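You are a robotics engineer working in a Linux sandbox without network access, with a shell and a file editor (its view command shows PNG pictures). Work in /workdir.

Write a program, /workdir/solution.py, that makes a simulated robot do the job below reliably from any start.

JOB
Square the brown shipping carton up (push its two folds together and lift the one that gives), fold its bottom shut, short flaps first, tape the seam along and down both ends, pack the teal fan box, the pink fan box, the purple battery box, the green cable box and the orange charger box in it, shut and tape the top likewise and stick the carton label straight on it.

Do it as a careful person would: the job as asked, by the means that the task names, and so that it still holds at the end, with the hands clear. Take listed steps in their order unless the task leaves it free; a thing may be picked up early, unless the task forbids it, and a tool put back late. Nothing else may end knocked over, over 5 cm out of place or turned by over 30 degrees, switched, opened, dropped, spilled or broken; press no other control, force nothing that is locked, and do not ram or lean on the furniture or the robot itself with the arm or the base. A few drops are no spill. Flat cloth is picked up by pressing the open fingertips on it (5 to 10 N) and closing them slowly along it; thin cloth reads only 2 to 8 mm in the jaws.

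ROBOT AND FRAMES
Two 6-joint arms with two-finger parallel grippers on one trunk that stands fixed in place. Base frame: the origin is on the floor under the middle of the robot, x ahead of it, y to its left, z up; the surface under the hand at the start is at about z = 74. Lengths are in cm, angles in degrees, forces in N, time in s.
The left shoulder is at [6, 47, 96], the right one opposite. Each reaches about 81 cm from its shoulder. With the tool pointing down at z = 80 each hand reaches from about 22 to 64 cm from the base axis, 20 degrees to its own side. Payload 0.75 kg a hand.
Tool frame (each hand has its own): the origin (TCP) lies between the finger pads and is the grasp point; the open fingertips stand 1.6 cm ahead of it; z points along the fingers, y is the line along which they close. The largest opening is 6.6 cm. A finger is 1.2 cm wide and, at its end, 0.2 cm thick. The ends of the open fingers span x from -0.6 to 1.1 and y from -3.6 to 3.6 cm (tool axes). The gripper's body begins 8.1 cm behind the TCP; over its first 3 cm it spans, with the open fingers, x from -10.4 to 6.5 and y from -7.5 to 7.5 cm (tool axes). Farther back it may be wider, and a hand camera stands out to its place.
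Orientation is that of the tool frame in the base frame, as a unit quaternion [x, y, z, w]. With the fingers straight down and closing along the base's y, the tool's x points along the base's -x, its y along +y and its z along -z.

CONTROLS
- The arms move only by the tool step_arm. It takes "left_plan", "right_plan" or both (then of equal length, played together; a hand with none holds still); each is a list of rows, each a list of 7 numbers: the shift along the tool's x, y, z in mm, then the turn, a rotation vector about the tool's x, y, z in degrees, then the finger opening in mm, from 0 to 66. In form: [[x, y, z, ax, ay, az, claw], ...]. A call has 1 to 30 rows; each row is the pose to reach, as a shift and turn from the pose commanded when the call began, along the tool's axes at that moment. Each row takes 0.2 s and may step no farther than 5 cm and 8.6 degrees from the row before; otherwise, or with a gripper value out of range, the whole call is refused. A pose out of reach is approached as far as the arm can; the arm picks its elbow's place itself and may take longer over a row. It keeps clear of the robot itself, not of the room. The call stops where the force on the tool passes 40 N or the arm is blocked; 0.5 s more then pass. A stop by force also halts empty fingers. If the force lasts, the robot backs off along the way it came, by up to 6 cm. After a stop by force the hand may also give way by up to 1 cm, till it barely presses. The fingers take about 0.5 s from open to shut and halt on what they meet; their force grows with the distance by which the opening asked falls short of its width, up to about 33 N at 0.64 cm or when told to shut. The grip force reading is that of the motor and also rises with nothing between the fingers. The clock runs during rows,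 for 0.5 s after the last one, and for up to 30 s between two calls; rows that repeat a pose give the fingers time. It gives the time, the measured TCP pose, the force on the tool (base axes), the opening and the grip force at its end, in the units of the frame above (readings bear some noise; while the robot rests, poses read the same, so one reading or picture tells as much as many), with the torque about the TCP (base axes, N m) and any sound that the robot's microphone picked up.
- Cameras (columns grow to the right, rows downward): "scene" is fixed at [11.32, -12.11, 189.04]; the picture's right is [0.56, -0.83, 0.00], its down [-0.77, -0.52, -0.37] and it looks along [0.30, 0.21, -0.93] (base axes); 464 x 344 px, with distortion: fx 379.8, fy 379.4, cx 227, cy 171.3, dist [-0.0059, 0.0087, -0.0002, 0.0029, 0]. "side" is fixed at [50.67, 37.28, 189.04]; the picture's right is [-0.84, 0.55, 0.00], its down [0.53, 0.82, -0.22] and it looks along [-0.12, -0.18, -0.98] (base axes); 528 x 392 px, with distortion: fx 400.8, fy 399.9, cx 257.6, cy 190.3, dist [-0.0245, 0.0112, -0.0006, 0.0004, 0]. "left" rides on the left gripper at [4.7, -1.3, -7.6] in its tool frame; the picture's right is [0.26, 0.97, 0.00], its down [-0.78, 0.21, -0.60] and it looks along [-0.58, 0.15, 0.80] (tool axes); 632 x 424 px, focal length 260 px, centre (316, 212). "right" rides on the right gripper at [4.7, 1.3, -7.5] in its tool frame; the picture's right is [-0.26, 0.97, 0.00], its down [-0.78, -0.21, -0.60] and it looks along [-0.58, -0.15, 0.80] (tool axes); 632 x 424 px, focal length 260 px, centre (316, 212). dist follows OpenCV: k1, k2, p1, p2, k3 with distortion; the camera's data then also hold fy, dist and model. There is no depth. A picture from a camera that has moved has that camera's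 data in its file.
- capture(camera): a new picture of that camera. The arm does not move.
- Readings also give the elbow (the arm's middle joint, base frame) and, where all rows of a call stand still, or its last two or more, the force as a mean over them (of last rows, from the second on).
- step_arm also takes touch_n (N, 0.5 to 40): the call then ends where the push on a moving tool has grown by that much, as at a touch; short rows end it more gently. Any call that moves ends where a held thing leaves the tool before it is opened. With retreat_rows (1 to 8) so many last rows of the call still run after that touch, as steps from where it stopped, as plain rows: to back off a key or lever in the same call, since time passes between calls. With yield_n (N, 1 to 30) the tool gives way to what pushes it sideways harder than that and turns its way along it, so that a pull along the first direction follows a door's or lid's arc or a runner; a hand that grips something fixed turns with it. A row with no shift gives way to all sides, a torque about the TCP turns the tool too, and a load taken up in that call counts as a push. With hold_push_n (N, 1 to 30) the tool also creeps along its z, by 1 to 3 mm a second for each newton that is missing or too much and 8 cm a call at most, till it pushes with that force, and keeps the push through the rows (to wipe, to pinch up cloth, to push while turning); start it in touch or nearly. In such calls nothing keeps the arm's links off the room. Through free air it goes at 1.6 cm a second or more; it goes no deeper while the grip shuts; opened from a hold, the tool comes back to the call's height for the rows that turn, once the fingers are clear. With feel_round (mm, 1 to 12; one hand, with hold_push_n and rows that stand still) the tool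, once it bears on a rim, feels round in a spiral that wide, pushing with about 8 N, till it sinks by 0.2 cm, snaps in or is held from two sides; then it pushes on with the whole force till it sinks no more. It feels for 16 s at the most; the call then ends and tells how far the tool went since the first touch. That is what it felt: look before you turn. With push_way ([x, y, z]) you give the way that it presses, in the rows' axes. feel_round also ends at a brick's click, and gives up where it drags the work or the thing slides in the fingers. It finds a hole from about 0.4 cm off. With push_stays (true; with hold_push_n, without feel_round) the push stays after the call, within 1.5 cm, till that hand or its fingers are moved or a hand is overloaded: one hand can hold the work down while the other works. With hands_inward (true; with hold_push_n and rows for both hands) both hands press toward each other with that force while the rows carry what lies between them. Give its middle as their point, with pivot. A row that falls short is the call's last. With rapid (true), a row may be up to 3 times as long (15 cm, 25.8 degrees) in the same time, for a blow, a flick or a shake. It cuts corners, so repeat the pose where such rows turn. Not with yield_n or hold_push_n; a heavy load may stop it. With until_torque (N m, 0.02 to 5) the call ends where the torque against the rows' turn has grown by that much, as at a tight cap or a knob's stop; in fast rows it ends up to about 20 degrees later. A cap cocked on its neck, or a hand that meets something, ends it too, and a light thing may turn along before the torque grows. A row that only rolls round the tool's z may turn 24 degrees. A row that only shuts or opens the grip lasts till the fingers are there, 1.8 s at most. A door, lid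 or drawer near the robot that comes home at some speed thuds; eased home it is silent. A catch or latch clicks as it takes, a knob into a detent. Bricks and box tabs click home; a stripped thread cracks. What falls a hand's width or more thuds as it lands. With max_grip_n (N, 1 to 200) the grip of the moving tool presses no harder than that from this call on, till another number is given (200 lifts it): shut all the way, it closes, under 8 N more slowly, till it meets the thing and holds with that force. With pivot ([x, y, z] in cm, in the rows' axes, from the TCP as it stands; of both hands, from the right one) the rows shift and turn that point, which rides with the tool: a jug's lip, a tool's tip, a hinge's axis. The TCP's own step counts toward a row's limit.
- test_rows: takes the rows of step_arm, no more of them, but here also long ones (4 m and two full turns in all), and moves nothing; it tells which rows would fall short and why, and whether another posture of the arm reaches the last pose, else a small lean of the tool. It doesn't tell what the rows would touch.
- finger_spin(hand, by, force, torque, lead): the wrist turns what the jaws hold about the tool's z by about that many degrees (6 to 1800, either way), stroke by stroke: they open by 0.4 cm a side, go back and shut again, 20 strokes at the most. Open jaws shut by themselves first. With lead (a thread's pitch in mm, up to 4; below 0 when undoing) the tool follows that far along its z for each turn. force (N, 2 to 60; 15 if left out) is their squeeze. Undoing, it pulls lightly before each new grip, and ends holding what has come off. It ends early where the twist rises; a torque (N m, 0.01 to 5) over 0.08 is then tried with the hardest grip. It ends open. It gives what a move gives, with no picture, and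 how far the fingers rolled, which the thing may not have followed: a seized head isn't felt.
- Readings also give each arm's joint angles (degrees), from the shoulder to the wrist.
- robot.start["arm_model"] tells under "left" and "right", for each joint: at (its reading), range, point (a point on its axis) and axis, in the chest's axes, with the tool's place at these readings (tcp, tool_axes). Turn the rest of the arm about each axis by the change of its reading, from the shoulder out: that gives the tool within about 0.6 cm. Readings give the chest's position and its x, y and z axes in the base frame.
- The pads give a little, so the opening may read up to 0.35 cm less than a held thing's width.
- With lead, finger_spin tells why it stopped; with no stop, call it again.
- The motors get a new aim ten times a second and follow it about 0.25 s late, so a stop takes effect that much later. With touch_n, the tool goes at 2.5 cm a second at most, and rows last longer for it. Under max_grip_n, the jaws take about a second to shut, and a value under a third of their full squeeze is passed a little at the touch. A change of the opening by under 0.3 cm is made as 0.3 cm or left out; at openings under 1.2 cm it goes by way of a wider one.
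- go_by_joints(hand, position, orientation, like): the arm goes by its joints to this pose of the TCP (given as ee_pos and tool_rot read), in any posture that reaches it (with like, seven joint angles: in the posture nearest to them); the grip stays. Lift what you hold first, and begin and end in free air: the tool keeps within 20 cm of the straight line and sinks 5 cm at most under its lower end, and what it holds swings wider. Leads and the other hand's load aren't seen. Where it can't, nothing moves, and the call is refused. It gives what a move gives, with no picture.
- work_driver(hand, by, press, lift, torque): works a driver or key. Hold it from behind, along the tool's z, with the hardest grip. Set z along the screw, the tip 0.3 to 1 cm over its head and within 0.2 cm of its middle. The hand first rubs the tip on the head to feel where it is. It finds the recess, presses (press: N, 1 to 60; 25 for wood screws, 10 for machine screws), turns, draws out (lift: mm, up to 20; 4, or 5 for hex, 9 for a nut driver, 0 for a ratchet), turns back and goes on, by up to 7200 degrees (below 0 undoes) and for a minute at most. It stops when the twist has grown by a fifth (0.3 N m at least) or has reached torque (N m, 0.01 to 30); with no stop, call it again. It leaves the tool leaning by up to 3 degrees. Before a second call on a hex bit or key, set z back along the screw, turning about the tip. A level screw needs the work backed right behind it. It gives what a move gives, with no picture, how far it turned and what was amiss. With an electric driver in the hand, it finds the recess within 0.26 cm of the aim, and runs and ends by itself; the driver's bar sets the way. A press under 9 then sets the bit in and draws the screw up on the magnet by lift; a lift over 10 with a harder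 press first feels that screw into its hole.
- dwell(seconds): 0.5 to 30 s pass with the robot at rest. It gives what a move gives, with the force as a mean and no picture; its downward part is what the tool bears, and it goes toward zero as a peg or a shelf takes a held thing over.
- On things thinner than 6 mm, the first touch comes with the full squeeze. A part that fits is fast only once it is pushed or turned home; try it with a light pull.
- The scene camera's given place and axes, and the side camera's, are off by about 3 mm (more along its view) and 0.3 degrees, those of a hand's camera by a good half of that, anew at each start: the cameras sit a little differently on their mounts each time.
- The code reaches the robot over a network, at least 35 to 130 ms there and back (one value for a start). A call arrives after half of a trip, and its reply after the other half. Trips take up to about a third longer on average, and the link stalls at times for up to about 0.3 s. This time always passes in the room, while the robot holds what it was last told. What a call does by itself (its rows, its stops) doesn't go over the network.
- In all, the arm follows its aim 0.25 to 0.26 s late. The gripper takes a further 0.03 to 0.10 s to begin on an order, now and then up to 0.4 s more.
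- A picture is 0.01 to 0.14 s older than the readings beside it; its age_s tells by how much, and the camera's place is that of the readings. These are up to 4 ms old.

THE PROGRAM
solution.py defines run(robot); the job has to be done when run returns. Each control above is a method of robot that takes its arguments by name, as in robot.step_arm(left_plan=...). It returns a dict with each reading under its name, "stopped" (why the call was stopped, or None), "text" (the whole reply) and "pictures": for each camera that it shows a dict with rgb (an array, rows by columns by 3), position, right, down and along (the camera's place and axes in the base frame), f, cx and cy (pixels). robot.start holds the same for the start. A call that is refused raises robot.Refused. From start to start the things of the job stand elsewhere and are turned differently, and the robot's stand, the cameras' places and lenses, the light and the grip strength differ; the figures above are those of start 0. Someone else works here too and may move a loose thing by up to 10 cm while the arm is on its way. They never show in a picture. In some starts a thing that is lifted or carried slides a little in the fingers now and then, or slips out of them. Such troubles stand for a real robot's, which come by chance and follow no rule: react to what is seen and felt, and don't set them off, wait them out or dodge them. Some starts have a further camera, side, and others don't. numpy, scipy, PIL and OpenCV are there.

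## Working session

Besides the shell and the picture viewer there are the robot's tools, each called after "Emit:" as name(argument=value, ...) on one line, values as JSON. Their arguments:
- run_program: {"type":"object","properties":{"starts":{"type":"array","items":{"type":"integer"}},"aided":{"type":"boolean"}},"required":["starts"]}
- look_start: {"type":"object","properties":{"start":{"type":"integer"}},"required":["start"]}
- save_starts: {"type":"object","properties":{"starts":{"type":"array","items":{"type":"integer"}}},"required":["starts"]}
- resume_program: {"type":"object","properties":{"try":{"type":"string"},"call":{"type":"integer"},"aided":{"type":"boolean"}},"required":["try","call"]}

Start 0 reads:
clock: 0.0
left_ee_pos: [27.74, 39.42, 106.65]
left_tool_rot: [0.001, 1.0, 0.001, -0.005]
left_ft_force: [0.9, -0.6, -0.3]
left_moment: [0.0, 0.04, -0.03]
left_opening: 6.6
left_grasp_force: 0.1
left_joint angles: [19.1, -24.0, 0.0, 112.5, 0.1, 92.2, 19.0]
left_elbow: [-0.4, 49.19, 125.81]
right_ee_pos: [28.47, 4.46, 97.6]
right_tool_rot: [-0.002, 1.0, -0.009, -0.004]
right_ft_force: [-0.2, 0.2, 1.1]
right_moment: [-0.02, -0.04, -0.02]
right_opening: 6.6
right_grasp_force: 0.0
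right_joint angles: [66.4, 54.9, 0.0, 17.2, 0.1, 108.9, 66.2]
right_elbow: [17.19, -21.4, 108.4]
chest position: [0.01, 0.01, 96.0]
chest axes: [[1.0, -0.0002, 0.0], [0.0002, 1.0, 0.0], [0.0, 0.0, 1.0]]
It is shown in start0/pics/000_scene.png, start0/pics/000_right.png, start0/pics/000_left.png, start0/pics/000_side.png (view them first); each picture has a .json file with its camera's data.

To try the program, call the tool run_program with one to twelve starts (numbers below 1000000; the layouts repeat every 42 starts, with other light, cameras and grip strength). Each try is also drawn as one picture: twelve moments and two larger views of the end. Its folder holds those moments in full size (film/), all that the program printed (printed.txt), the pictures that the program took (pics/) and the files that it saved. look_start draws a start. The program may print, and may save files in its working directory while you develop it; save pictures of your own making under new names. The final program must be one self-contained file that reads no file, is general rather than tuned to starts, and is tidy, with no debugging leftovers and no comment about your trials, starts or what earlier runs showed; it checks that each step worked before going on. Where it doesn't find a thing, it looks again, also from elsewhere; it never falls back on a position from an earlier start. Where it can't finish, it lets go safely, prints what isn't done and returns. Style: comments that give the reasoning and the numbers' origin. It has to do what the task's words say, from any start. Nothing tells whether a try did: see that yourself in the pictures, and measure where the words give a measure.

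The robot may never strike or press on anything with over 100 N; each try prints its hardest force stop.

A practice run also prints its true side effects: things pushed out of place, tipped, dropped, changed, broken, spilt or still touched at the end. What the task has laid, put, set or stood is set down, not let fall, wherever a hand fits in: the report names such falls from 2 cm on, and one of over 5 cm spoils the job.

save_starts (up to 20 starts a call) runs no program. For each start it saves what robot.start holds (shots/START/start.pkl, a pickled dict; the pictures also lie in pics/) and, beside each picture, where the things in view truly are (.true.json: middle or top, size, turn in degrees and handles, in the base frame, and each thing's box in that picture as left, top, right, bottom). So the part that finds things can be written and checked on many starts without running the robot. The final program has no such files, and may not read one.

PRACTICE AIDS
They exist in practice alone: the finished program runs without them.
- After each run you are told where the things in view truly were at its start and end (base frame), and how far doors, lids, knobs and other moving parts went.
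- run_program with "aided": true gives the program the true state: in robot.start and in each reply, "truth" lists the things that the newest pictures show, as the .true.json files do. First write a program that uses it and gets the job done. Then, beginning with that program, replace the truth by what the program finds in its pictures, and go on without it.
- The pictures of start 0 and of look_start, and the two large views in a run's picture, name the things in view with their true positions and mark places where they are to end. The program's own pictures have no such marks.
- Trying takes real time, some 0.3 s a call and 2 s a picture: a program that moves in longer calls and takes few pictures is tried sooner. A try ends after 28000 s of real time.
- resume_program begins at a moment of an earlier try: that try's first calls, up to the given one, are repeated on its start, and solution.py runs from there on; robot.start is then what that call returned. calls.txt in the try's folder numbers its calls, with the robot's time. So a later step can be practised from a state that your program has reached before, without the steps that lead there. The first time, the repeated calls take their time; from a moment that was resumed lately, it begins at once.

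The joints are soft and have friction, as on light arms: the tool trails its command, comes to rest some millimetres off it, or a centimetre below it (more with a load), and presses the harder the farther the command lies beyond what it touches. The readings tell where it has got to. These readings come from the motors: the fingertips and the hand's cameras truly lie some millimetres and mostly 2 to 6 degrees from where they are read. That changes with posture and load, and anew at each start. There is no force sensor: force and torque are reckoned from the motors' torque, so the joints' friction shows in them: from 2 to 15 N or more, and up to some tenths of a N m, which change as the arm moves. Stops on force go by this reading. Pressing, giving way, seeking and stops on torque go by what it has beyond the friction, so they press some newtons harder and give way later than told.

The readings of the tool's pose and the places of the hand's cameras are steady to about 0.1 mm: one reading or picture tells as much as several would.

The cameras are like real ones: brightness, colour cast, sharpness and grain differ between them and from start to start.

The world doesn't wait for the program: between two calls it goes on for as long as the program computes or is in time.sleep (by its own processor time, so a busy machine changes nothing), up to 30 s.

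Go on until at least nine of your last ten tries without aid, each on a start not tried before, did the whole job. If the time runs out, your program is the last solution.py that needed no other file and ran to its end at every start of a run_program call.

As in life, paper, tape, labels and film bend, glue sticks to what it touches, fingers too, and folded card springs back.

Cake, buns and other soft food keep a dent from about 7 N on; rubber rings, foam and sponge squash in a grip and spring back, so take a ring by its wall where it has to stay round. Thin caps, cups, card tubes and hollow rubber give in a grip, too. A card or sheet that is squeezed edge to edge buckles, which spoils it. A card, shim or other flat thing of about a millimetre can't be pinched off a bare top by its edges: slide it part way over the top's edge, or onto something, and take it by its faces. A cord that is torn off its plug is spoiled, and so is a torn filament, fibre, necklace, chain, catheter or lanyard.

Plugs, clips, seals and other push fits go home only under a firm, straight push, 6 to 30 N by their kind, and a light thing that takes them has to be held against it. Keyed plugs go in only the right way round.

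```bash
cd /workdir; ls -laR . | head -50; nproc; free -g; python3 -c "import numpy, scipy, cv2, PIL; print(numpy.__version__, scipy.__version__, cv2.__version__, PIL.__version__)"; python3 --version
```

```text
.:
total 16
drwxr-xr-x  4 agent agent 4096 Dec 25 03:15 .
drwxr-xr-x 22 root  root  4096 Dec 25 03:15 ..
drwxr-xr-x  2 agent agent 4096 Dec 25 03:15 pics
drwxr-xr-x  3 agent agent 4096 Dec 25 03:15 start0

./pics:
total 8
drwxr-xr-x 2 agent agent 4096 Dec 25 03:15 .
drwxr-xr-x 4 agent agent 4096 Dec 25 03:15 ..

./start0:
total 12
drwxr-xr-x 3 agent agent 4096 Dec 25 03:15 .
drwxr-xr-x 4 agent agent 4096 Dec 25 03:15 ..
drwxr-xr-x 2 agent agent 4096 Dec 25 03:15 pics

./start0/pics:
total 1260
drwxr-xr-x 2 agent agent   4096 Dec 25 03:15 .
drwxr-xr-x 3 agent agent   4096 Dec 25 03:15 ..
-rw-r--r-- 1 agent agent    196 Jan  1  1970 000_left.json
-rw-r--r-- 1 agent agent 389173 Jan  1  1970 000_left.png
-rw-r--r-- 1 agent agent    197 Jan  1  1970 000_right.json
-rw-r--r-- 1 agent agent 330290 Jan  1  1970 000_right.png
-rw-r--r-- 1 agent agent    276 Jan  1  1970 000_scene.json
-rw-r--r-- 1 agent agent 238887 Jan  1  1970 000_scene.png
-rw-r--r-- 1 agent agent    272 Jan  1  1970 000_side.json
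-rw-r--r-- 1 agent agent 295363 Jan  1  1970 000_side.png
2
               total        used        free      shared  buff/cache   available
Mem:               3           0           3           0           0           3
Swap:              0           0           0
2.3.5 1.16.1 4.12.0 12.3.0
Python 3.13.15
```

View /workdir/start0/pics/000_scene.png

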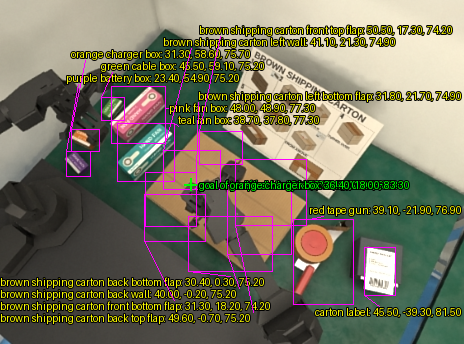

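View /workdir/start0/pics/000_side.png

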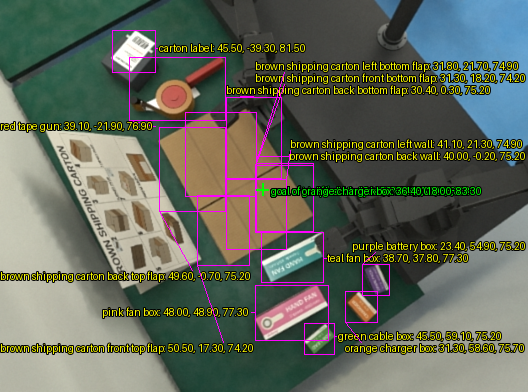

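View /workdir/start0/pics/000_left.png

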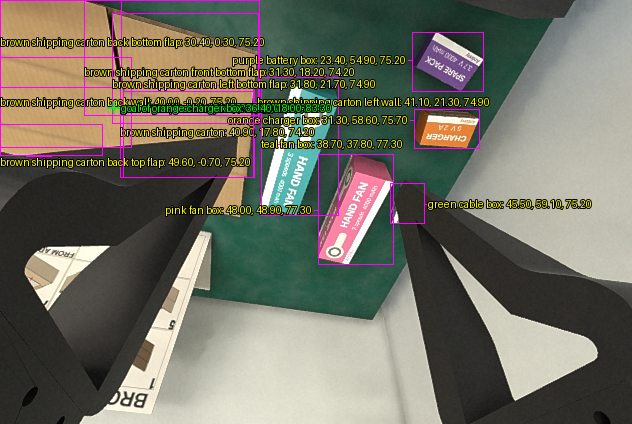

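View /workdir/start0/pics/000_right.png

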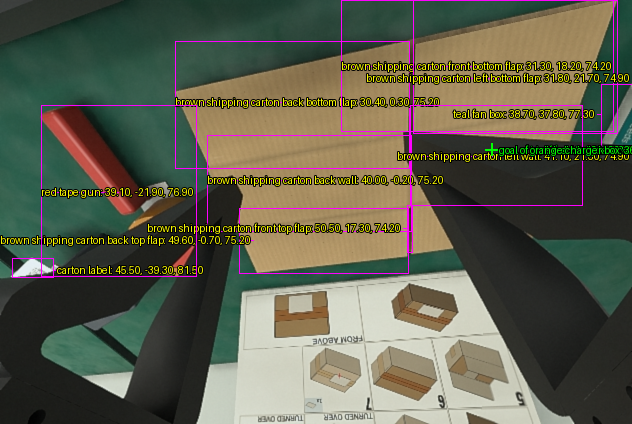

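Emit:
save_starts(starts=[0,1,2,3,4,5,6,7,8,9,10,11,12,13,14,15,16,17,18,19])

```text
shots/0: start.pkl, pics/000_scene.true.json, pics/000_right.true.json, pics/000_left.true.json, pics/000_side.true.json
shots/1: start.pkl, pics/000_scene.true.json, pics/000_right.true.json, pics/000_left.true.json, pics/000_side.true.json
shots/2: start.pkl, pics/000_scene.true.json, pics/000_right.true.json, pics/000_left.true.json, pics/000_side.true.json
shots/3: start.pkl, pics/000_scene.true.json, pics/000_right.true.json, pics/000_left.true.json, pics/000_side.true.json
shots/4: start.pkl, pics/000_scene.true.json, pics/000_right.true.json, pics/000_left.true.json, pics/000_side.true.json
shots/5: start.pkl, pics/000_scene.true.json, pics/000_right.true.json, pics/000_left.true.json, pics/000_side.true.json
shots/6: start.pkl, pics/000_scene.true.json, pics/000_right.true.json, pics/000_left.true.json, pics/000_side.true.json
shots/7: start.pkl, pics/000_scene.true.json, pics/000_right.true.json, pics/000_left.true.json, pics/000_side.true.json
shots/8: start.pkl, pics/000_scene.true.json, pics/000_right.true.json, pics/000_left.true.json, pics/000_side.true.json
shots/9: start.pkl, pics/000_scene.true.json, pics/000_right.true.json, pics/000_left.true.json, pics/000_side.true.json
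shots/10: start.pkl, pics/000_scene.true.json, pics/000_right.true.json, pics/000_left.true.json, pics/000_side.true.json
shots/11: start.pkl, pics/000_scene.true.json, pics/000_right.true.json, pics/000_left.true.json, pics/000_side.true.json
shots/12: start.pkl, pics/000_scene.true.json, pics/000_right.true.json, pics/000_left.true.json, pics/000_side.true.json
shots/13: start.pkl, pics/000_scene.true.json, pics/000_right.true.json, pics/000_left.true.json, pics/000_side.true.json
shots/14: start.pkl, pics/000_scene.true.json, pics/000_right.true.json, pics/000_left.true.json, pics/000_side.true.json
shots/15: start.pkl, pics/000_scene.true.json, pics/000_right.true.json, pics/000_left.true.json, pics/000_side.true.json
shots/16: start.pkl, pics/000_scene.true.json, pics/000_right.true.json, pics/000_left.true.json, pics/000_side.true.json
shots/17: start.pkl, pics/000_scene.true.json, pics/000_right.true.json, pics/000_left.true.json, pics/000_side.true.json
shots/18: start.pkl, pics/000_scene.true.json, pics/000_right.true.json, pics/000_left.true.json, pics/000_side.true.json
shots/19: start.pkl, pics/000_scene.true.json, pics/000_right.true.json, pics/000_left.true.json, pics/000_side.true.json
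```

```bash
cd /workdir; cat start0/pics/*.json; echo; ls -R shots | head -40
```

```text
{"position": [23.13, 38.18, 114.24], "right": [-0.2548, 0.9669, 0.0055], "down": [0.7817, 0.2027, 0.5898], "along": [0.5692, 0.1546, -0.8076], "f": 259.6, "cx": 316.0, "cy": 212.0, "age_s": 0.044}{"position": [23.82, 5.85, 105.19], "right": [0.2532, 0.9673, -0.0175], "down": [0.7807, -0.1936, 0.5942], "along": [0.5713, -0.1642, -0.8042], "f": 259.6, "cx": 316.0, "cy": 212.0, "age_s": 0.026}{"position": [11.32, -12.11, 189.04], "right": [0.5632, -0.8263, 0.0], "down": [-0.7686, -0.5239, -0.3671], "along": [0.3034, 0.2068, -0.9302], "f": 379.8, "cx": 227.0, "cy": 171.3, "fy": 379.4, "dist": [-0.0059, 0.0087, -0.0002, 0.0029, 0], "model": "radial", "age_s": 0.038}{"position": [50.67, 37.28, 189.04], "right": [-0.8375, 0.5464, 0.0], "down": [0.5331, 0.817, -0.22], "along": [-0.1202, -0.1842, -0.9755], "f": 400.8, "cx": 257.6, "cy": 190.3, "fy": 399.9, "dist": [-0.0245, 0.0112, -0.0006, 0.0004, 0], "model": "radial", "age_s": 0.028}
shots:
0
1
10
11
12
13
14
15
16
17
18
19
2
3
4
5
6
7
8
9

shots/0:
pics
start.pkl

shots/0/pics:
000_left.json
000_left.png
000_left.true.json
000_right.json
000_right.png
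000_right.true.json
000_scene.json
000_scene.png
000_scene.true.json
000_side.json
000_side.png
000_side.true.json
```

```bash
cd /workdir; cat shots/0/pics/000_side.true.json; echo; python3 -c "
import pickle
d=pickle.load(open('shots/0/start.pkl','rb'))
for k,v in d.items():
    if k=='pictures':
        for c,p in v.items(): print(c,{kk:(vv if kk!='rgb' else vv.shape) for kk,vv in p.items()})
    else: print(k, v)
"
```

```text
{"time_s": 0.0, "things": [{"name": "brown shipping carton", "centre": [40.9, 17.8, 74.2], "size": [25.0, 10.1, 0.4], "yaw": -93.0, "tilt": 0, "foot_top_z": [74.0, 74.3]}, {"name": "teal fan box", "centre": [38.7, 37.8, 77.3], "size": [18.4, 5.9, 6.6], "yaw": -7.0, "tilt": 0, "foot_top_z": [74.0, 80.6], "box": [261, 232, 323, 282]}, {"name": "brown shipping carton inside", "top": [36.4, 18.0, 83.3], "size": [23.8, 16.8], "yaw": -93.0}, {"name": "pink fan box", "centre": [48.0, 48.9, 77.3], "size": [18.4, 5.9, 6.6], "yaw": 175.0, "tilt": 0, "foot_top_z": [74.0, 80.6], "box": [255, 285, 328, 340]}, {"name": "purple battery box", "centre": [23.4, 54.9, 75.2], "size": [7.2, 4.0, 2.4], "yaw": -101.0, "tilt": 0, "foot_top_z": [74.0, 76.4], "box": [362, 264, 389, 295]}, {"name": "green cable box", "centre": [45.5, 59.1, 75.2], "size": [7.2, 4.0, 2.4], "yaw": 5.0, "tilt": 0, "foot_top_z": [74.0, 76.4], "box": [304, 323, 334, 354]}, {"name": "orange charger box", "centre": [31.3, 58.6, 75.7], "size": [7.0, 4.2, 3.4], "yaw": -82.0, "tilt": 0, "foot_top_z": [74.0, 77.4], "box": [345, 291, 377, 322]}, {"name": "carton label", "centre": [45.5, -39.3, 81.5], "size": [7.6, 11.4, 0.0], "yaw": -68.0, "tilt": 0, "foot_top_z": [81.4, 81.6], "box": [112, 30, 155, 72]}, {"name": "brown shipping carton back bottom flap", "centre": [30.4, 0.3, 75.2], "handles": [[26.5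, -3.6, 75.2]], "moves": "turns", "axis": [-0.05, -1.0, 0.0], "pivot": [34.9, 0.0, 75.2], "now": 0.0, "shut_open": [90.0, 0.0], "box": [226, 97, 281, 178]}, {"name": "brown shipping carton back wall", "centre": [40.0, -0.2, 75.2], "moves": "turns", "axis": [-1.0, 0.05, 0.0], "pivot": [39.4, -12.7, 75.0], "now": 178.0, "shut_open": [90.0, 0.0], "box": [185, 112, 256, 196]}, {"name": "brown shipping carton front bottom flap", "centre": [31.3, 18.2, 74.2], "handles": [[27.7, 22.5, 74.2]], "moves": "turns", "axis": [0.05, 1.0, 0.0], "pivot": [35.8, 18.0, 74.2], "now": 0.0, "shut_open": [90.0, 0.0], "box": [256, 163, 313, 231]}, {"name": "brown shipping carton left bottom flap", "centre": [31.8, 21.7, 74.9], "handles": [[28.0, 19.0, 75.0]], "moves": "turns", "axis": [-0.05, -1.0, 0.03], "pivot": [36.4, 21.5, 74.9], "now": 0.0, "shut_open": [90.0, 0.0], "box": [255, 165, 313, 232]}, {"name": "brown shipping carton back top flap", "centre": [49.6, -0.7, 75.2], "handles": [[53.4, -0.9, 75.2]], "moves": "turns", "axis": [0.05, 1.0, 0.0], "pivot": [45.1, -0.5, 75.2], "now": 0.0, "shut_open": [90.0, 0.0], "box": [159, 127, 225, 211]}, {"name": "brown shipping carton left wall", "centre": [41.1, 21.3, 74.9], "moves": "turns", "axis": [-1.0, 0.05, 0.0], "pivot": [40.6, 12.3, 75.0], "now": 2.0, "shut_open": [90.0, 0.0], "box": [226, 179, 286, 249]}, {"name": "brown shipping carton front top flap", "centre": [50.5, 17.3, 74.2], "handles": [[54.2, 17.1, 74.2]], "moves": "turns", "axis": [-0.05, -1.0, 0.0], "pivot": [46.0, 17.5, 74.2], "now": 0.0, "shut_open": [90.0, 0.0], "box": [197, 195, 249, 265]}, {"name": "red tape gun", "centre": [39.1, -21.9, 76.9], "size": [30.7, 12.5, 5.8], "yaw": 2.0, "tilt": 0, "foot_top_z": [74.0, 79.8], "handles": [[29.8, -24.0, 76.9]], "box": [129, 57, 225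, 120]}]}
stopped None
text clock: 0.0
left_ee_pos: [27.74, 39.42, 106.65]
left_tool_rot: [0.001, 1.0, 0.001, -0.005]
left_ft_force: [0.9, -0.6, -0.3]
left_moment: [0.0, 0.04, -0.03]
left_opening: 6.6
left_grasp_force: 0.1
left_joint angles: [19.1, -24.0, 0.0, 112.5, 0.1, 92.2, 19.0]
left_elbow: [-0.4, 49.19, 125.81]
right_ee_pos: [28.47, 4.46, 97.6]
right_tool_rot: [-0.002, 1.0, -0.009, -0.004]
right_ft_force: [-0.2, 0.2, 1.1]
right_moment: [-0.02, -0.04, -0.02]
right_opening: 6.6
right_grasp_force: 0.0
right_joint angles: [66.4, 54.9, 0.0, 17.2, 0.1, 108.9, 66.2]
right_elbow: [17.19, -21.4, 108.4]
chest position: [0.01, 0.01, 96.0]
chest axes: [[1.0, -0.0002, 0.0], [0.0002, 1.0, 0.0], [0.0, 0.0, 1.0]]
clock 0.0
left_ee_pos [27.74, 39.42, 106.65]
left_tool_rot [0.001, 1.0, 0.001, -0.005]
left_ft_force [0.9, -0.6, -0.3]
left_moment [0.0, 0.04, -0.03]
left_opening 6.6
left_grasp_force 0.1
left_joint angles [19.1, -24.0, 0.0, 112.5, 0.1, 92.2, 19.0]
left_elbow [-0.4, 49.19, 125.81]
right_ee_pos [28.47, 4.46, 97.6]
right_tool_rot [-0.002, 1.0, -0.009, -0.004]
right_ft_force [-0.2, 0.2, 1.1]
right_moment [-0.02, -0.04, -0.02]
right_opening 6.6
right_grasp_force 0.0
right_joint angles [66.4, 54.9, 0.0, 17.2, 0.1, 108.9, 66.2]
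right_elbow [17.19, -21.4, 108.4]
chest position [0.01, 0.01, 96.0]
chest axes [[1.0, -0.0002, 0.0], [0.0002, 1.0, 0.0], [0.0, 0.0, 1.0]]
scene {'position': array([ 11.32, -12.11, 189.04]), 'right': array([ 0.5632, -0.8263,  0.    ]), 'down': array([-0.7686, -0.5239, -0.3671]), 'along': array([ 0.3034,  0.2068, -0.9302]), 'f': 379.8, 'cx': 227.0, 'cy': 171.3, 'fy': 379.4, 'dist': array([-0.0059,  0.0087, -0.0002,  0.0029,  0.    ]), 'model': 'radial', 'age_s': 0.038, 'rgb': (344, 464, 3)}
right {'position': array([ 23.82,   5.85, 105.19]), 'right': array([ 0.2532,  0.9673, -0.0175]), 'down': array([ 0.7807, -0.1936,  0.5942]), 'along': array([ 0.5713, -0.1642, -0.8042]), 'f': 259.6, 'cx': 316.0, 'cy': 212.0, 'age_s': 0.026, 'rgb': (424, 632, 3)}
left {'position': array([ 23.13,  38.18, 114.24]), 'right': array([-0.2548,  0.9669,  0.0055]), 'down': array([0.7817, 0.2027, 0.5898]), 'along': array([ 0.5692,  0.1546, -0.8076]), 'f': 259.6, 'cx': 316.0, 'cy': 212.0, 'age_s': 0.044, 'rgb': (424, 632, 3)}
side {'position': array([ 50.67,  37.28, 189.04]), 'right': array([-0.8375,  0.5464,  0.    ]), 'down': array([ 0.5331,  0.817 , -0.22  ]), 'along': array([-0.1202, -0.1842, -0.9755]), 'f': 400.8, 'cx': 257.6, 'cy': 190.3, 'fy': 399.9, 'dist': array([-0.0245,  0.0112, -0.0006,  0.0004,  0.    ]), 'model': 'radial', 'age_s': 0.028, 'rgb': (392, 528, 3)}
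arm_model {'left': {'at': [19.13, -23.98, 0.0, 112.46, 0.09, 92.21, 19.04], 'range': [[-175.0, 175.0], [-104.0, 70.0], [0.0, 0.0], [2.0, 178.0], [-175.0, 175.0], [-105.0, 126.0], [-175.0, 175.0]], 'point': [[6.0, 47.0, -4.8], [6.0, 47.0, 0.0], [6.0, 47.0, 0.0], [-0.38, 49.21, 29.83], [18.51, 42.66, 30.36], [27.96, 39.38, 30.63], [27.83, 39.41, 20.15]], 'axis': [[0.0, 0.0, -1.0], [0.3277, 0.9448, 0.0], [0.0, 0.0, 0.0], [0.3277, 0.9448, 0.0], [-0.9444, 0.3276, -0.0265], [0.3278, 0.9448, -0.0016], [0.0119, -0.0024, 0.9999]], 'slides': [False, False, False, False, False, False, False], 'tcp': [27.73, 39.43, 10.65], 'tool_axes': [[-0.9999, 0.0009, 0.0111], [0.0009, 1.0, 0.0024], [-0.0111, 0.0024, -0.9999]]}, 'right': {'at': [66.39, 54.93, 0.0, 17.22, 0.1, 108.95, 66.17], 'range': [[-175.0, 175.0], [-104.0, 70.0], [0.0, 0.0], [2.0, 178.0], [-175.0, 175.0], [-105.0, 126.0], [-175.0, 175.0]], 'point': [[6.0, -47.0, -4.81], [6.0, -47.0, 0.0], [6.0, -47.0, 0.0], [17.2, -21.37, 12.37], [24.83, -3.92, 18.5], [28.64, 4.8, 21.56], [28.55, 4.62, 11.09]], 'axis': [[0.0, 0.0, 1.0], [-0.9163, 0.4005, 0.0], [0.0, 0.0, 0.0], [-0.9163, 0.4005, 0.0], [0.3812, 0.8722, 0.3066], [-0.9165, 0.4001, 0.0016], [-0.0091, -0.0168, -0.9998]], 'slides': [False, False, False, False, False, False, False], 'tcp': [28.47, 4.46, 1.59], 'tool_axes': [[-1.0, -0.0035, 0.0083], [-0.0036, 0.9999, -0.0168], [-0.0083, -0.0168, -0.9998]]}}
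```

Emit:
save_starts(starts=[20,21,22,23,24,25,26,27,28,29,30,31,32,33,34,35,36,37,38,39])

```text
shots/20: start.pkl, pics/000_scene.true.json, pics/000_right.true.json, pics/000_left.true.json, pics/000_side.true.json
shots/21: start.pkl, pics/000_scene.true.json, pics/000_right.true.json, pics/000_left.true.json, pics/000_side.true.json
shots/22: start.pkl, pics/000_scene.true.json, pics/000_right.true.json, pics/000_left.true.json, pics/000_side.true.json
shots/23: start.pkl, pics/000_scene.true.json, pics/000_right.true.json, pics/000_left.true.json, pics/000_side.true.json
shots/24: start.pkl, pics/000_scene.true.json, pics/000_right.true.json, pics/000_left.true.json, pics/000_side.true.json
shots/25: start.pkl, pics/000_scene.true.json, pics/000_right.true.json, pics/000_left.true.json, pics/000_side.true.json
shots/26: start.pkl, pics/000_scene.true.json, pics/000_right.true.json, pics/000_left.true.json, pics/000_side.true.json
shots/27: start.pkl, pics/000_scene.true.json, pics/000_right.true.json, pics/000_left.true.json, pics/000_side.true.json
shots/28: start.pkl, pics/000_scene.true.json, pics/000_right.true.json, pics/000_left.true.json, pics/000_side.true.json
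shots/29: start.pkl, pics/000_scene.true.json, pics/000_right.true.json, pics/000_left.true.json, pics/000_side.true.json
shots/30: start.pkl, pics/000_scene.true.json, pics/000_right.true.json, pics/000_left.true.json, pics/000_side.true.json
shots/31: start.pkl, pics/000_scene.true.json, pics/000_right.true.json, pics/000_left.true.json, pics/000_side.true.json
shots/32: start.pkl, pics/000_scene.true.json, pics/000_right.true.json, pics/000_left.true.json, pics/000_side.true.json
shots/33: start.pkl, pics/000_scene.true.json, pics/000_right.true.json, pics/000_left.true.json, pics/000_side.true.json
shots/34: start.pkl, pics/000_scene.true.json, pics/000_right.true.json, pics/000_left.true.json, pics/000_side.true.json
shots/35: start.pkl, pics/000_scene.true.json, pics/000_right.true.json, pics/000_left.true.json, pics/000_side.true.json
shots/36: start.pkl, pics/000_scene.true.json, pics/000_right.true.json, pics/000_left.true.json, pics/000_side.true.json
shots/37: start.pkl, pics/000_scene.true.json, pics/000_right.true.json, pics/000_left.true.json, pics/000_side.true.json
shots/38: start.pkl, pics/000_scene.true.json, pics/000_right.true.json, pics/000_left.true.json, pics/000_side.true.json
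shots/39: start.pkl, pics/000_scene.true.json, pics/000_right.true.json, pics/000_left.true.json, pics/000_side.true.json
```

Emit:
save_starts(starts=[40,41])

```text
shots/40: start.pkl, pics/000_scene.true.json, pics/000_right.true.json, pics/000_left.true.json, pics/000_side.true.json
shots/41: start.pkl, pics/000_scene.true.json, pics/000_right.true.json, pics/000_left.true.json, pics/000_side.true.json
```

```bash
cd /workdir; mkdir -p tmp; cat > tmp/summ.py <<'E'
import json,glob,pickle,os,sys
for s in range(42):
    if not os.path.exists(f'shots/{s}/start.pkl'): continue
    d=pickle.load(open(f'shots/{s}/start.pkl','rb'))
    th={}
    for f in glob.glob(f'shots/{s}/pics/*.true.json'):
        for t in json.load(open(f))['things']: th[t['name']]=t
    def g(n):
        t=th.get(n)
        if t is None: return '-'
        c=t.get('centre',t.get('top'))
        return f"{c[0]:.0f},{c[1]:.0f},{c[2]:.1f}/{t.get('yaw',0):.0f}"
    print(s,list(d['pictures'].keys())[3:], 'C',g('brown shipping carton'),th.get('brown shipping carton',{}).get('size'),th.get('brown shipping carton inside',{}).get('size'),th.get('brown shipping carton inside',{}).get('top'),'G',g('red tape gun'),'L',g('carton label'),'t',g('teal fan box'),'p',g('pink fan box'),'b',g('purple battery box'),'g',g('green cable box'),'o',g('orange charger box'))
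    names=set(th)
    if s==0: n0=names
    if names-n0: print('   extra',names-n0)
E
python3 tmp/summ.py; python3 -c "
from PIL import Image
for c in ['scene','side']:
    im=Image.open(f'shots/0/pics/000_{c}.png'); im.resize((im.width*3,im.height*3),Image.LANCZOS).save(f'tmp/{c}.png')
"
```

```text
0 ['side'] C 41,18,74.2/-93 [25.0, 10.1, 0.4] [23.8, 16.8] [36.4, 18.0, 83.3] G 39,-22,76.9/2 L 46,-39,81.5/-68 t 39,38,77.3/-7 p 48,49,77.3/175 b 23,55,75.2/-101 g 46,59,75.2/5 o 31,59,75.7/-82
1 ['side'] C 45,10,74.2/-95 [25.0, 10.1, 0.4] [23.8, 16.8] [40.7, 9.9, 83.3] G - L 58,-41,81.5/-90 t 56,36,77.3/0 p 60,51,77.3/-125 b 41,30,75.2/27 g 46,56,75.2/-7 o 36,45,75.7/172
   extra {'brown shipping carton right wall', 'brown shipping carton right bottom flap'}
2 ['side'] C 39,14,74.2/-90 [25.0, 10.1, 0.4] [23.8, 16.8] [34.5, 14.0, 83.3] G - L 50,-39,81.5/-90 t 48,34,77.3/0 p 48,43,77.3/2 b 31,32,75.2/0 g 31,39,75.2/-3 o 43,52,75.7/-175
   extra {'brown shipping carton right wall'}
3 ['side'] C 39,14,74.2/-90 [25.0, 10.1, 0.4] [23.8, 16.8] [34.5, 14.0, 83.3] G - L 50,-39,81.5/-90 t 59,22,77.3/-95 p 53,42,77.3/150 b 41,30,75.2/-6 g 34,44,75.2/-178 o 30,54,75.7/30
   extra {'brown shipping carton left top flap', 'brown shipping carton right bottom flap'}
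4 ['side'] C 34,14,74.2/-90 [25.0, 10.1, 0.4] [23.8, 16.8] [29.5, 14.0, 83.3] G - L 44,-39,81.5/-90 t 43,34,77.3/0 p 49,49,77.3/158 b 32,55,75.2/-158 g 23,36,75.2/164 o 23,45,75.7/-108
   extra {'brown shipping carton right wall', 'brown shipping carton left top flap'}
5 ['side'] C 39,14,74.2/-90 [25.0, 10.1, 0.4] [23.8, 16.8] [34.5, 14.0, 83.3] G - L 50,-39,81.5/-90 t 56,42,77.3/-13 p 33,44,77.3/2 b 52,31,75.2/22 g 28,54,75.2/99 o 45,54,75.7/-165
   extra {'brown shipping carton right wall', 'brown shipping carton right bottom flap'}
6 ['side'] C - None [23.8, 16.8] [22.9, 17.2, 83.3] G - L 41,-39,81.5/-80 t 47,40,77.3/23 p 47,54,77.3/-178 b 26,37,75.2/5 g 31,44,75.2/-12 o 32,53,75.7/23
   extra {'brown shipping carton right wall', 'brown shipping carton right bottom flap'}
7 ['side'] C 41,12,74.2/-86 [25.0, 10.1, 0.4] [23.8, 16.8] [37.0, 12.1, 83.3] G - L 51,-40,81.5/-101 t 52,32,77.3/-166 p 56,48,77.3/38 b 26,32,75.2/-29 g 27,45,75.2/77 o 38,52,75.7/-105
   extra {'brown shipping carton left top flap', 'brown shipping carton right bottom flap'}
8 ['side'] C 39,14,74.2/-90 [25.0, 10.1, 0.4] [23.8, 16.8] [34.5, 14.0, 83.3] G - L 50,-39,81.5/-90 t 49,31,77.3/173 p 56,47,77.3/16 b 39,48,75.2/-7 g 31,39,75.2/-3 o 30,54,75.7/-93
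   extra {'brown shipping carton right wall', 'brown shipping carton right bottom flap'}
9 ['side'] C 42,10,74.2/-113 [25.0, 10.1, 0.4] [23.8, 16.8] [37.4, 12.0, 83.3] G - L 50,-41,81.5/-77 t 50,35,77.3/0 p 44,44,77.3/7 b 27,49,75.2/-102 g 32,30,75.2/-36 o 50,54,75.7/-92
   extra {'brown shipping carton right wall', 'brown shipping carton right bottom flap', 'brown shipping carton right top flap'}
10 ['side'] C 42,15,74.2/-102 [25.0, 10.1, 0.4] [23.8, 16.8] [37.7, 16.2, 83.3] G - L 62,-30,81.5/-93 t 60,32,77.3/-179 p 55,42,77.3/11 b 25,44,75.2/-85 g 33,41,75.2/-138 o 46,54,75.7/175
   extra {'brown shipping carton right wall', 'brown shipping carton right bottom flap', 'brown shipping carton right top flap'}
11 ['side'] C 42,15,74.2/-101 [25.0, 10.1, 0.4] [23.8, 16.8] [37.5, 16.1, 83.3] G 45,-24,76.9/1 L 61,-38,81.5/-88 t 60,38,77.3/-23 p 41,41,77.3/59 b 27,34,75.2/20 g 27,53,75.2/-20 o 28,43,75.7/32
   extra {'label feeder', 'brown shipping carton left top flap', 'wide plug'}
12 ['side'] C 39,14,74.2/-90 [25.0, 10.1, 0.4] [23.8, 16.8] [34.5, 14.0, 83.3] G - L 50,-39,81.5/-90 t 51,34,77.3/-24 p 46,51,77.3/161 b 59,23,75.2/-177 g 31,39,75.2/-3 o 28,50,75.7/-27
   extra {'brown shipping carton right wall', 'brown shipping carton right bottom flap'}
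13 ['side'] C 32,21,74.2/-85 [25.0, 10.1, 0.4] [23.8, 16.8] [27.3, 21.0, 83.3] G - L 60,-35,81.5/-96 t 54,36,77.3/176 p 52,51,77.3/-108 b 25,47,75.2/79 g 36,39,75.2/-166 o 33,48,75.7/-128
   extra {'brown shipping carton right wall', 'brown shipping carton right bottom flap', 'brown shipping carton right top flap'}
14 ['side'] C 35,16,74.2/-83 [25.0, 10.1, 0.4] [23.8, 16.8] [30.9, 15.6, 83.3] G - L 39,-36,81.5/-89 t 49,40,77.3/12 p 54,56,77.3/62 b 29,43,75.2/102 g 40,55,75.2/36 o 30,53,75.7/106
   extra {'brown shipping carton right bottom flap'}
15 ['side'] C 37,12,74.2/-90 [25.0, 10.1, 0.4] [23.8, 16.8] [32.6, 12.2, 83.3] G 48,-26,76.9/-3 L 38,-41,81.5/-121 t 46,32,77.3/5 p 48,45,77.3/152 b 29,30,75.2/150 g 27,41,75.2/146 o 30,53,75.7/-117
   extra {'label feeder', 'brown shipping carton left top flap', 'wide plug'}
16 ['side'] C 37,16,74.2/-95 [25.0, 10.1, 0.4] [23.8, 16.8] [32.2, 16.3, 83.3] G - L 62,-27,81.5/-96 t 59,23,77.3/-85 p 51,51,77.3/-155 b 44,33,75.2/-1 g 35,45,75.2/-179 o 35,34,75.7/159
   extra {'brown shipping carton right wall', 'brown shipping carton right bottom flap'}
17 ['side'] C 36,12,74.2/-94 [25.0, 10.1, 0.4] [23.8, 16.8] [31.7, 12.4, 83.3] G - L 59,-40,81.5/-97 t 49,32,77.3/-179 p 52,48,77.3/-61 b 28,32,75.2/135 g 26,43,75.2/-89 o 37,48,75.7/-45
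   extra {'brown shipping carton right bottom flap'}
18 ['side'] C 31,12,74.2/-86 [25.0, 10.1, 0.4] [23.8, 16.8] [27.0, 11.6, 83.3] G - L 61,-36,81.5/-89 t 46,34,77.3/7 p 47,43,77.3/2 b 38,52,75.2/69 g 25,31,75.2/73 o 28,48,75.7/-68
   extra {'brown shipping carton right wall', 'brown shipping carton right bottom flap'}
19 ['side'] C 32,13,74.2/-71 [25.0, 10.1, 0.4] [23.8, 16.8] [27.3, 11.2, 83.3] G - L 44,-44,81.5/-123 t 46,34,77.3/-8 p 49,44,77.3/-180 b 26,31,75.2/2 g 37,54,75.2/174 o 30,42,75.7/69
   extra {'brown shipping carton right bottom flap'}
20 ['side'] C - None [23.8, 16.8] [40.1, 14.6, 83.3] G - L 48,-43,81.5/-79 t 46,33,77.3/5 p 55,44,77.3/12 b 30,35,75.2/-31 g 38,49,75.2/84 o 25,48,75.7/-69
   extra {'brown shipping carton right bottom flap', 'brown shipping carton right top flap'}
21 ['side'] C 39,19,74.2/-90 [25.0, 10.1, 0.4] [23.8, 16.8] [34.5, 19.0, 83.3] G - L 50,-34,81.5/-90 t 48,38,77.3/0 p 52,56,77.3/-19 b 31,35,75.2/14 g 25,45,75.2/-104 o 31,59,75.7/-15
   extra {'brown shipping carton right bottom flap', 'brown shipping carton right top flap'}
22 ['side'] C 39,14,74.2/-90 [25.0, 10.1, 0.4] [23.8, 16.8] [34.5, 14.0, 83.3] G - L 50,-39,81.5/-90 t 59,33,77.3/5 p 48,48,77.3/-51 b 29,53,75.2/-166 g 26,36,75.2/62 o 32,46,75.7/1
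   extra {'brown shipping carton right wall', 'brown shipping carton right bottom flap'}
23 ['side'] C 43,12,74.2/-91 [25.0, 10.1, 0.4] [23.8, 16.8] [38.1, 12.2, 83.3] G - L 61,-26,81.5/-85 t 50,54,77.3/-167 p 62,39,77.3/9 b 35,33,75.2/146 g 58,27,75.2/139 o 29,50,75.7/5
   extra {'brown shipping carton right bottom flap', 'brown shipping carton right top flap'}
24 ['side'] C 39,14,74.2/-90 [25.0, 10.1, 0.4] [23.8, 16.8] [34.5, 14.0, 83.3] G - L 50,-39,81.5/-90 t 49,36,77.3/-32 p 49,52,77.3/173 b 31,32,75.2/0 g 31,39,75.2/-3 o 33,53,75.7/-156
   extra {'brown shipping carton left top flap'}
25 ['side'] C 38,13,74.2/-84 [25.0, 10.1, 0.4] [23.8, 16.8] [33.9, 12.4, 83.3] G - L 59,-42,81.5/-113 t 54,32,77.3/171 p 53,43,77.3/1 b 36,54,75.2/169 g 37,43,75.2/-31 o 58,52,75.7/-20
   extra {'brown shipping carton left top flap'}
26 ['side'] C 43,12,74.2/-96 [25.0, 10.1, 0.4] [23.8, 16.8] [38.9, 12.6, 83.3] G 39,-26,76.9/-2 L 46,-42,81.5/-83 t 48,35,77.3/6 p 48,46,77.3/-170 b 32,32,75.2/-147 g 33,41,75.2/5 o 27,47,75.7/-3
27 ['side'] C 30,17,74.2/-84 [25.0, 10.1, 0.4] [23.8, 16.8] [25.9, 16.7, 83.3] G - L 42,-39,81.5/-105 t 45,38,77.3/-170 p 57,54,77.3/41 b 27,36,75.2/138 g 30,46,75.2/-101 o 39,56,75.7/172
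   extra {'brown shipping carton right wall', 'brown shipping carton right bottom flap'}
28 ['side'] C 38,16,74.2/-68 [25.0, 10.1, 0.4] [23.8, 16.8] [33.4, 14.2, 83.3] G - L 40,-41,81.5/-55 t 57,26,77.3/-88 p 41,53,77.3/-87 b 31,59,75.2/-110 g 52,56,75.2/-64 o 39,39,75.7/169
   extra {'brown shipping carton right bottom flap'}
29 ['side'] C 40,21,74.2/-85 [25.0, 10.1, 0.4] [23.8, 16.8] [36.1, 20.6, 83.4] G 46,-16,76.9/10 L 48,-32,81.5/-102 t 52,43,77.3/-9 p 54,57,77.3/-38 b 39,41,75.2/86 g 30,47,75.2/-16 o 35,57,75.7/72
   extra {'brown shipping carton right wall', 'brown shipping carton right bottom flap'}
30 ['side'] C - None [23.8, 16.8] [49.0, 24.2, 83.3] G 52,-16,76.9/-8 L 50,-30,81.5/-121 t 62,45,77.3/3 p 63,60,77.3/-155 b 44,42,75.2/-4 g 46,49,75.2/-11 o 38,57,75.7/72
   extra {'brown shipping carton right wall', 'brown shipping carton right bottom flap'}
31 ['side'] C 41,12,74.2/-98 [25.0, 10.1, 0.4] [23.8, 16.8] [36.3, 13.1, 83.3] G - L 50,-43,81.5/-101 t 58,33,77.3/-4 p 54,43,77.3/4 b 38,36,75.2/160 g 61,52,75.2/-172 o 39,54,75.7/56
   extra {'brown shipping carton left top flap'}
32 ['side'] C 41,13,74.2/-88 [25.0, 10.1, 0.4] [23.8, 16.8] [36.6, 12.4, 83.3] G - L 44,-45,81.5/-72 t 52,34,77.3/-10 p 61,47,77.3/176 b 37,29,75.2/3 g 33,36,75.2/7 o 42,50,75.7/-71
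   extra {'brown shipping carton right wall', 'brown shipping carton right bottom flap'}
33 ['side'] C 41,10,74.2/-92 [25.0, 10.1, 0.4] [23.8, 16.8] [36.4, 9.9, 83.3] G - L 61,-34,81.5/-74 t 49,32,77.3/-2 p 52,44,77.3/-15 b 31,30,75.2/-28 g 28,56,75.2/-166 o 32,45,75.7/-123
   extra {'brown shipping carton right wall', 'brown shipping carton left top flap', 'brown shipping carton right bottom flap'}
34 ['side'] C 39,14,74.2/-90 [25.0, 10.1, 0.4] [23.8, 16.8] [34.5, 14.0, 83.3] G - L 50,-39,81.5/-90 t 48,34,77.3/0 p 43,49,77.3/94 b 31,32,75.2/0 g 26,44,75.2/-119 o 27,54,75.7/-107
   extra {'brown shipping carton right wall', 'brown shipping carton right bottom flap'}
35 ['side'] C 34,14,74.2/-90 [25.0, 10.1, 0.4] [23.8, 16.8] [29.5, 14.0, 83.3] G - L 44,-39,81.5/-90 t 43,34,77.3/0 p 53,42,77.3/4 b 45,52,75.2/-91 g 54,24,75.2/107 o 25,50,75.7/-13
   extra {'brown shipping carton left top flap'}
36 ['side'] C 41,15,74.2/-86 [25.0, 10.1, 0.4] [23.8, 16.8] [36.5, 14.8, 83.3] G 35,-26,76.9/10 L 44,-39,81.5/-90 t 43,34,77.3/0 p 48,44,77.3/163 b 28,54,75.2/157 g 26,39,75.2/-3 o 26,46,75.7/1
   extra {'label feeder', 'brown shipping carton left top flap', 'wide plug'}
37 ['side'] C 40,12,74.2/-87 [25.0, 10.1, 0.4] [23.8, 16.8] [35.1, 12.0, 83.3] G - L 52,-44,81.5/-62 t 60,33,77.3/2 p 57,50,77.3/-143 b 42,33,75.2/1 g 36,39,75.2/-12 o 37,48,75.7/-18
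   extra {'brown shipping carton right wall', 'brown shipping carton right bottom flap'}
38 ['side'] C 44,14,74.2/-90 [25.0, 10.1, 0.4] [23.8, 16.8] [39.5, 14.0, 83.3] G - L 54,-39,81.5/-90 t 60,31,77.3/9 p 54,50,77.3/-24 b 36,32,75.2/0 g 36,39,75.2/-3 o 33,46,75.7/-88
   extra {'brown shipping carton right wall', 'brown shipping carton right bottom flap'}
39 ['side'] C - None [23.8, 16.8] [26.4, 11.4, 83.3] G 38,-26,76.9/4 L 62,-37,81.5/-122 t 48,32,77.3/-171 p 48,43,77.3/2 b 35,54,75.2/20 g 33,36,75.2/-80 o 45,52,75.7/-83
   extra {'brown shipping carton left top flap'}
40 ['side'] C 39,14,74.2/-90 [25.0, 10.1, 0.4] [23.8, 16.8] [34.5, 14.0, 83.3] G - L 50,-39,81.5/-90 t 48,34,77.3/0 p 56,43,77.3/2 b 38,55,75.2/156 g 26,42,75.2/138 o 48,52,75.7/125
   extra {'brown shipping carton right wall', 'brown shipping carton right bottom flap'}
41 ['side'] C 49,14,74.2/-90 [25.0, 10.1, 0.4] [23.8, 16.8] [44.5, 14.0, 83.3] G - L 60,-39,81.5/-90 t 58,34,77.3/0 p 56,45,77.3/18 b 41,36,75.2/-106 g 40,56,75.2/-124 o 39,47,75.7/-1
   extra {'brown shipping carton right wall', 'brown shipping carton left top flap', 'brown shipping carton right bottom flap'}
```

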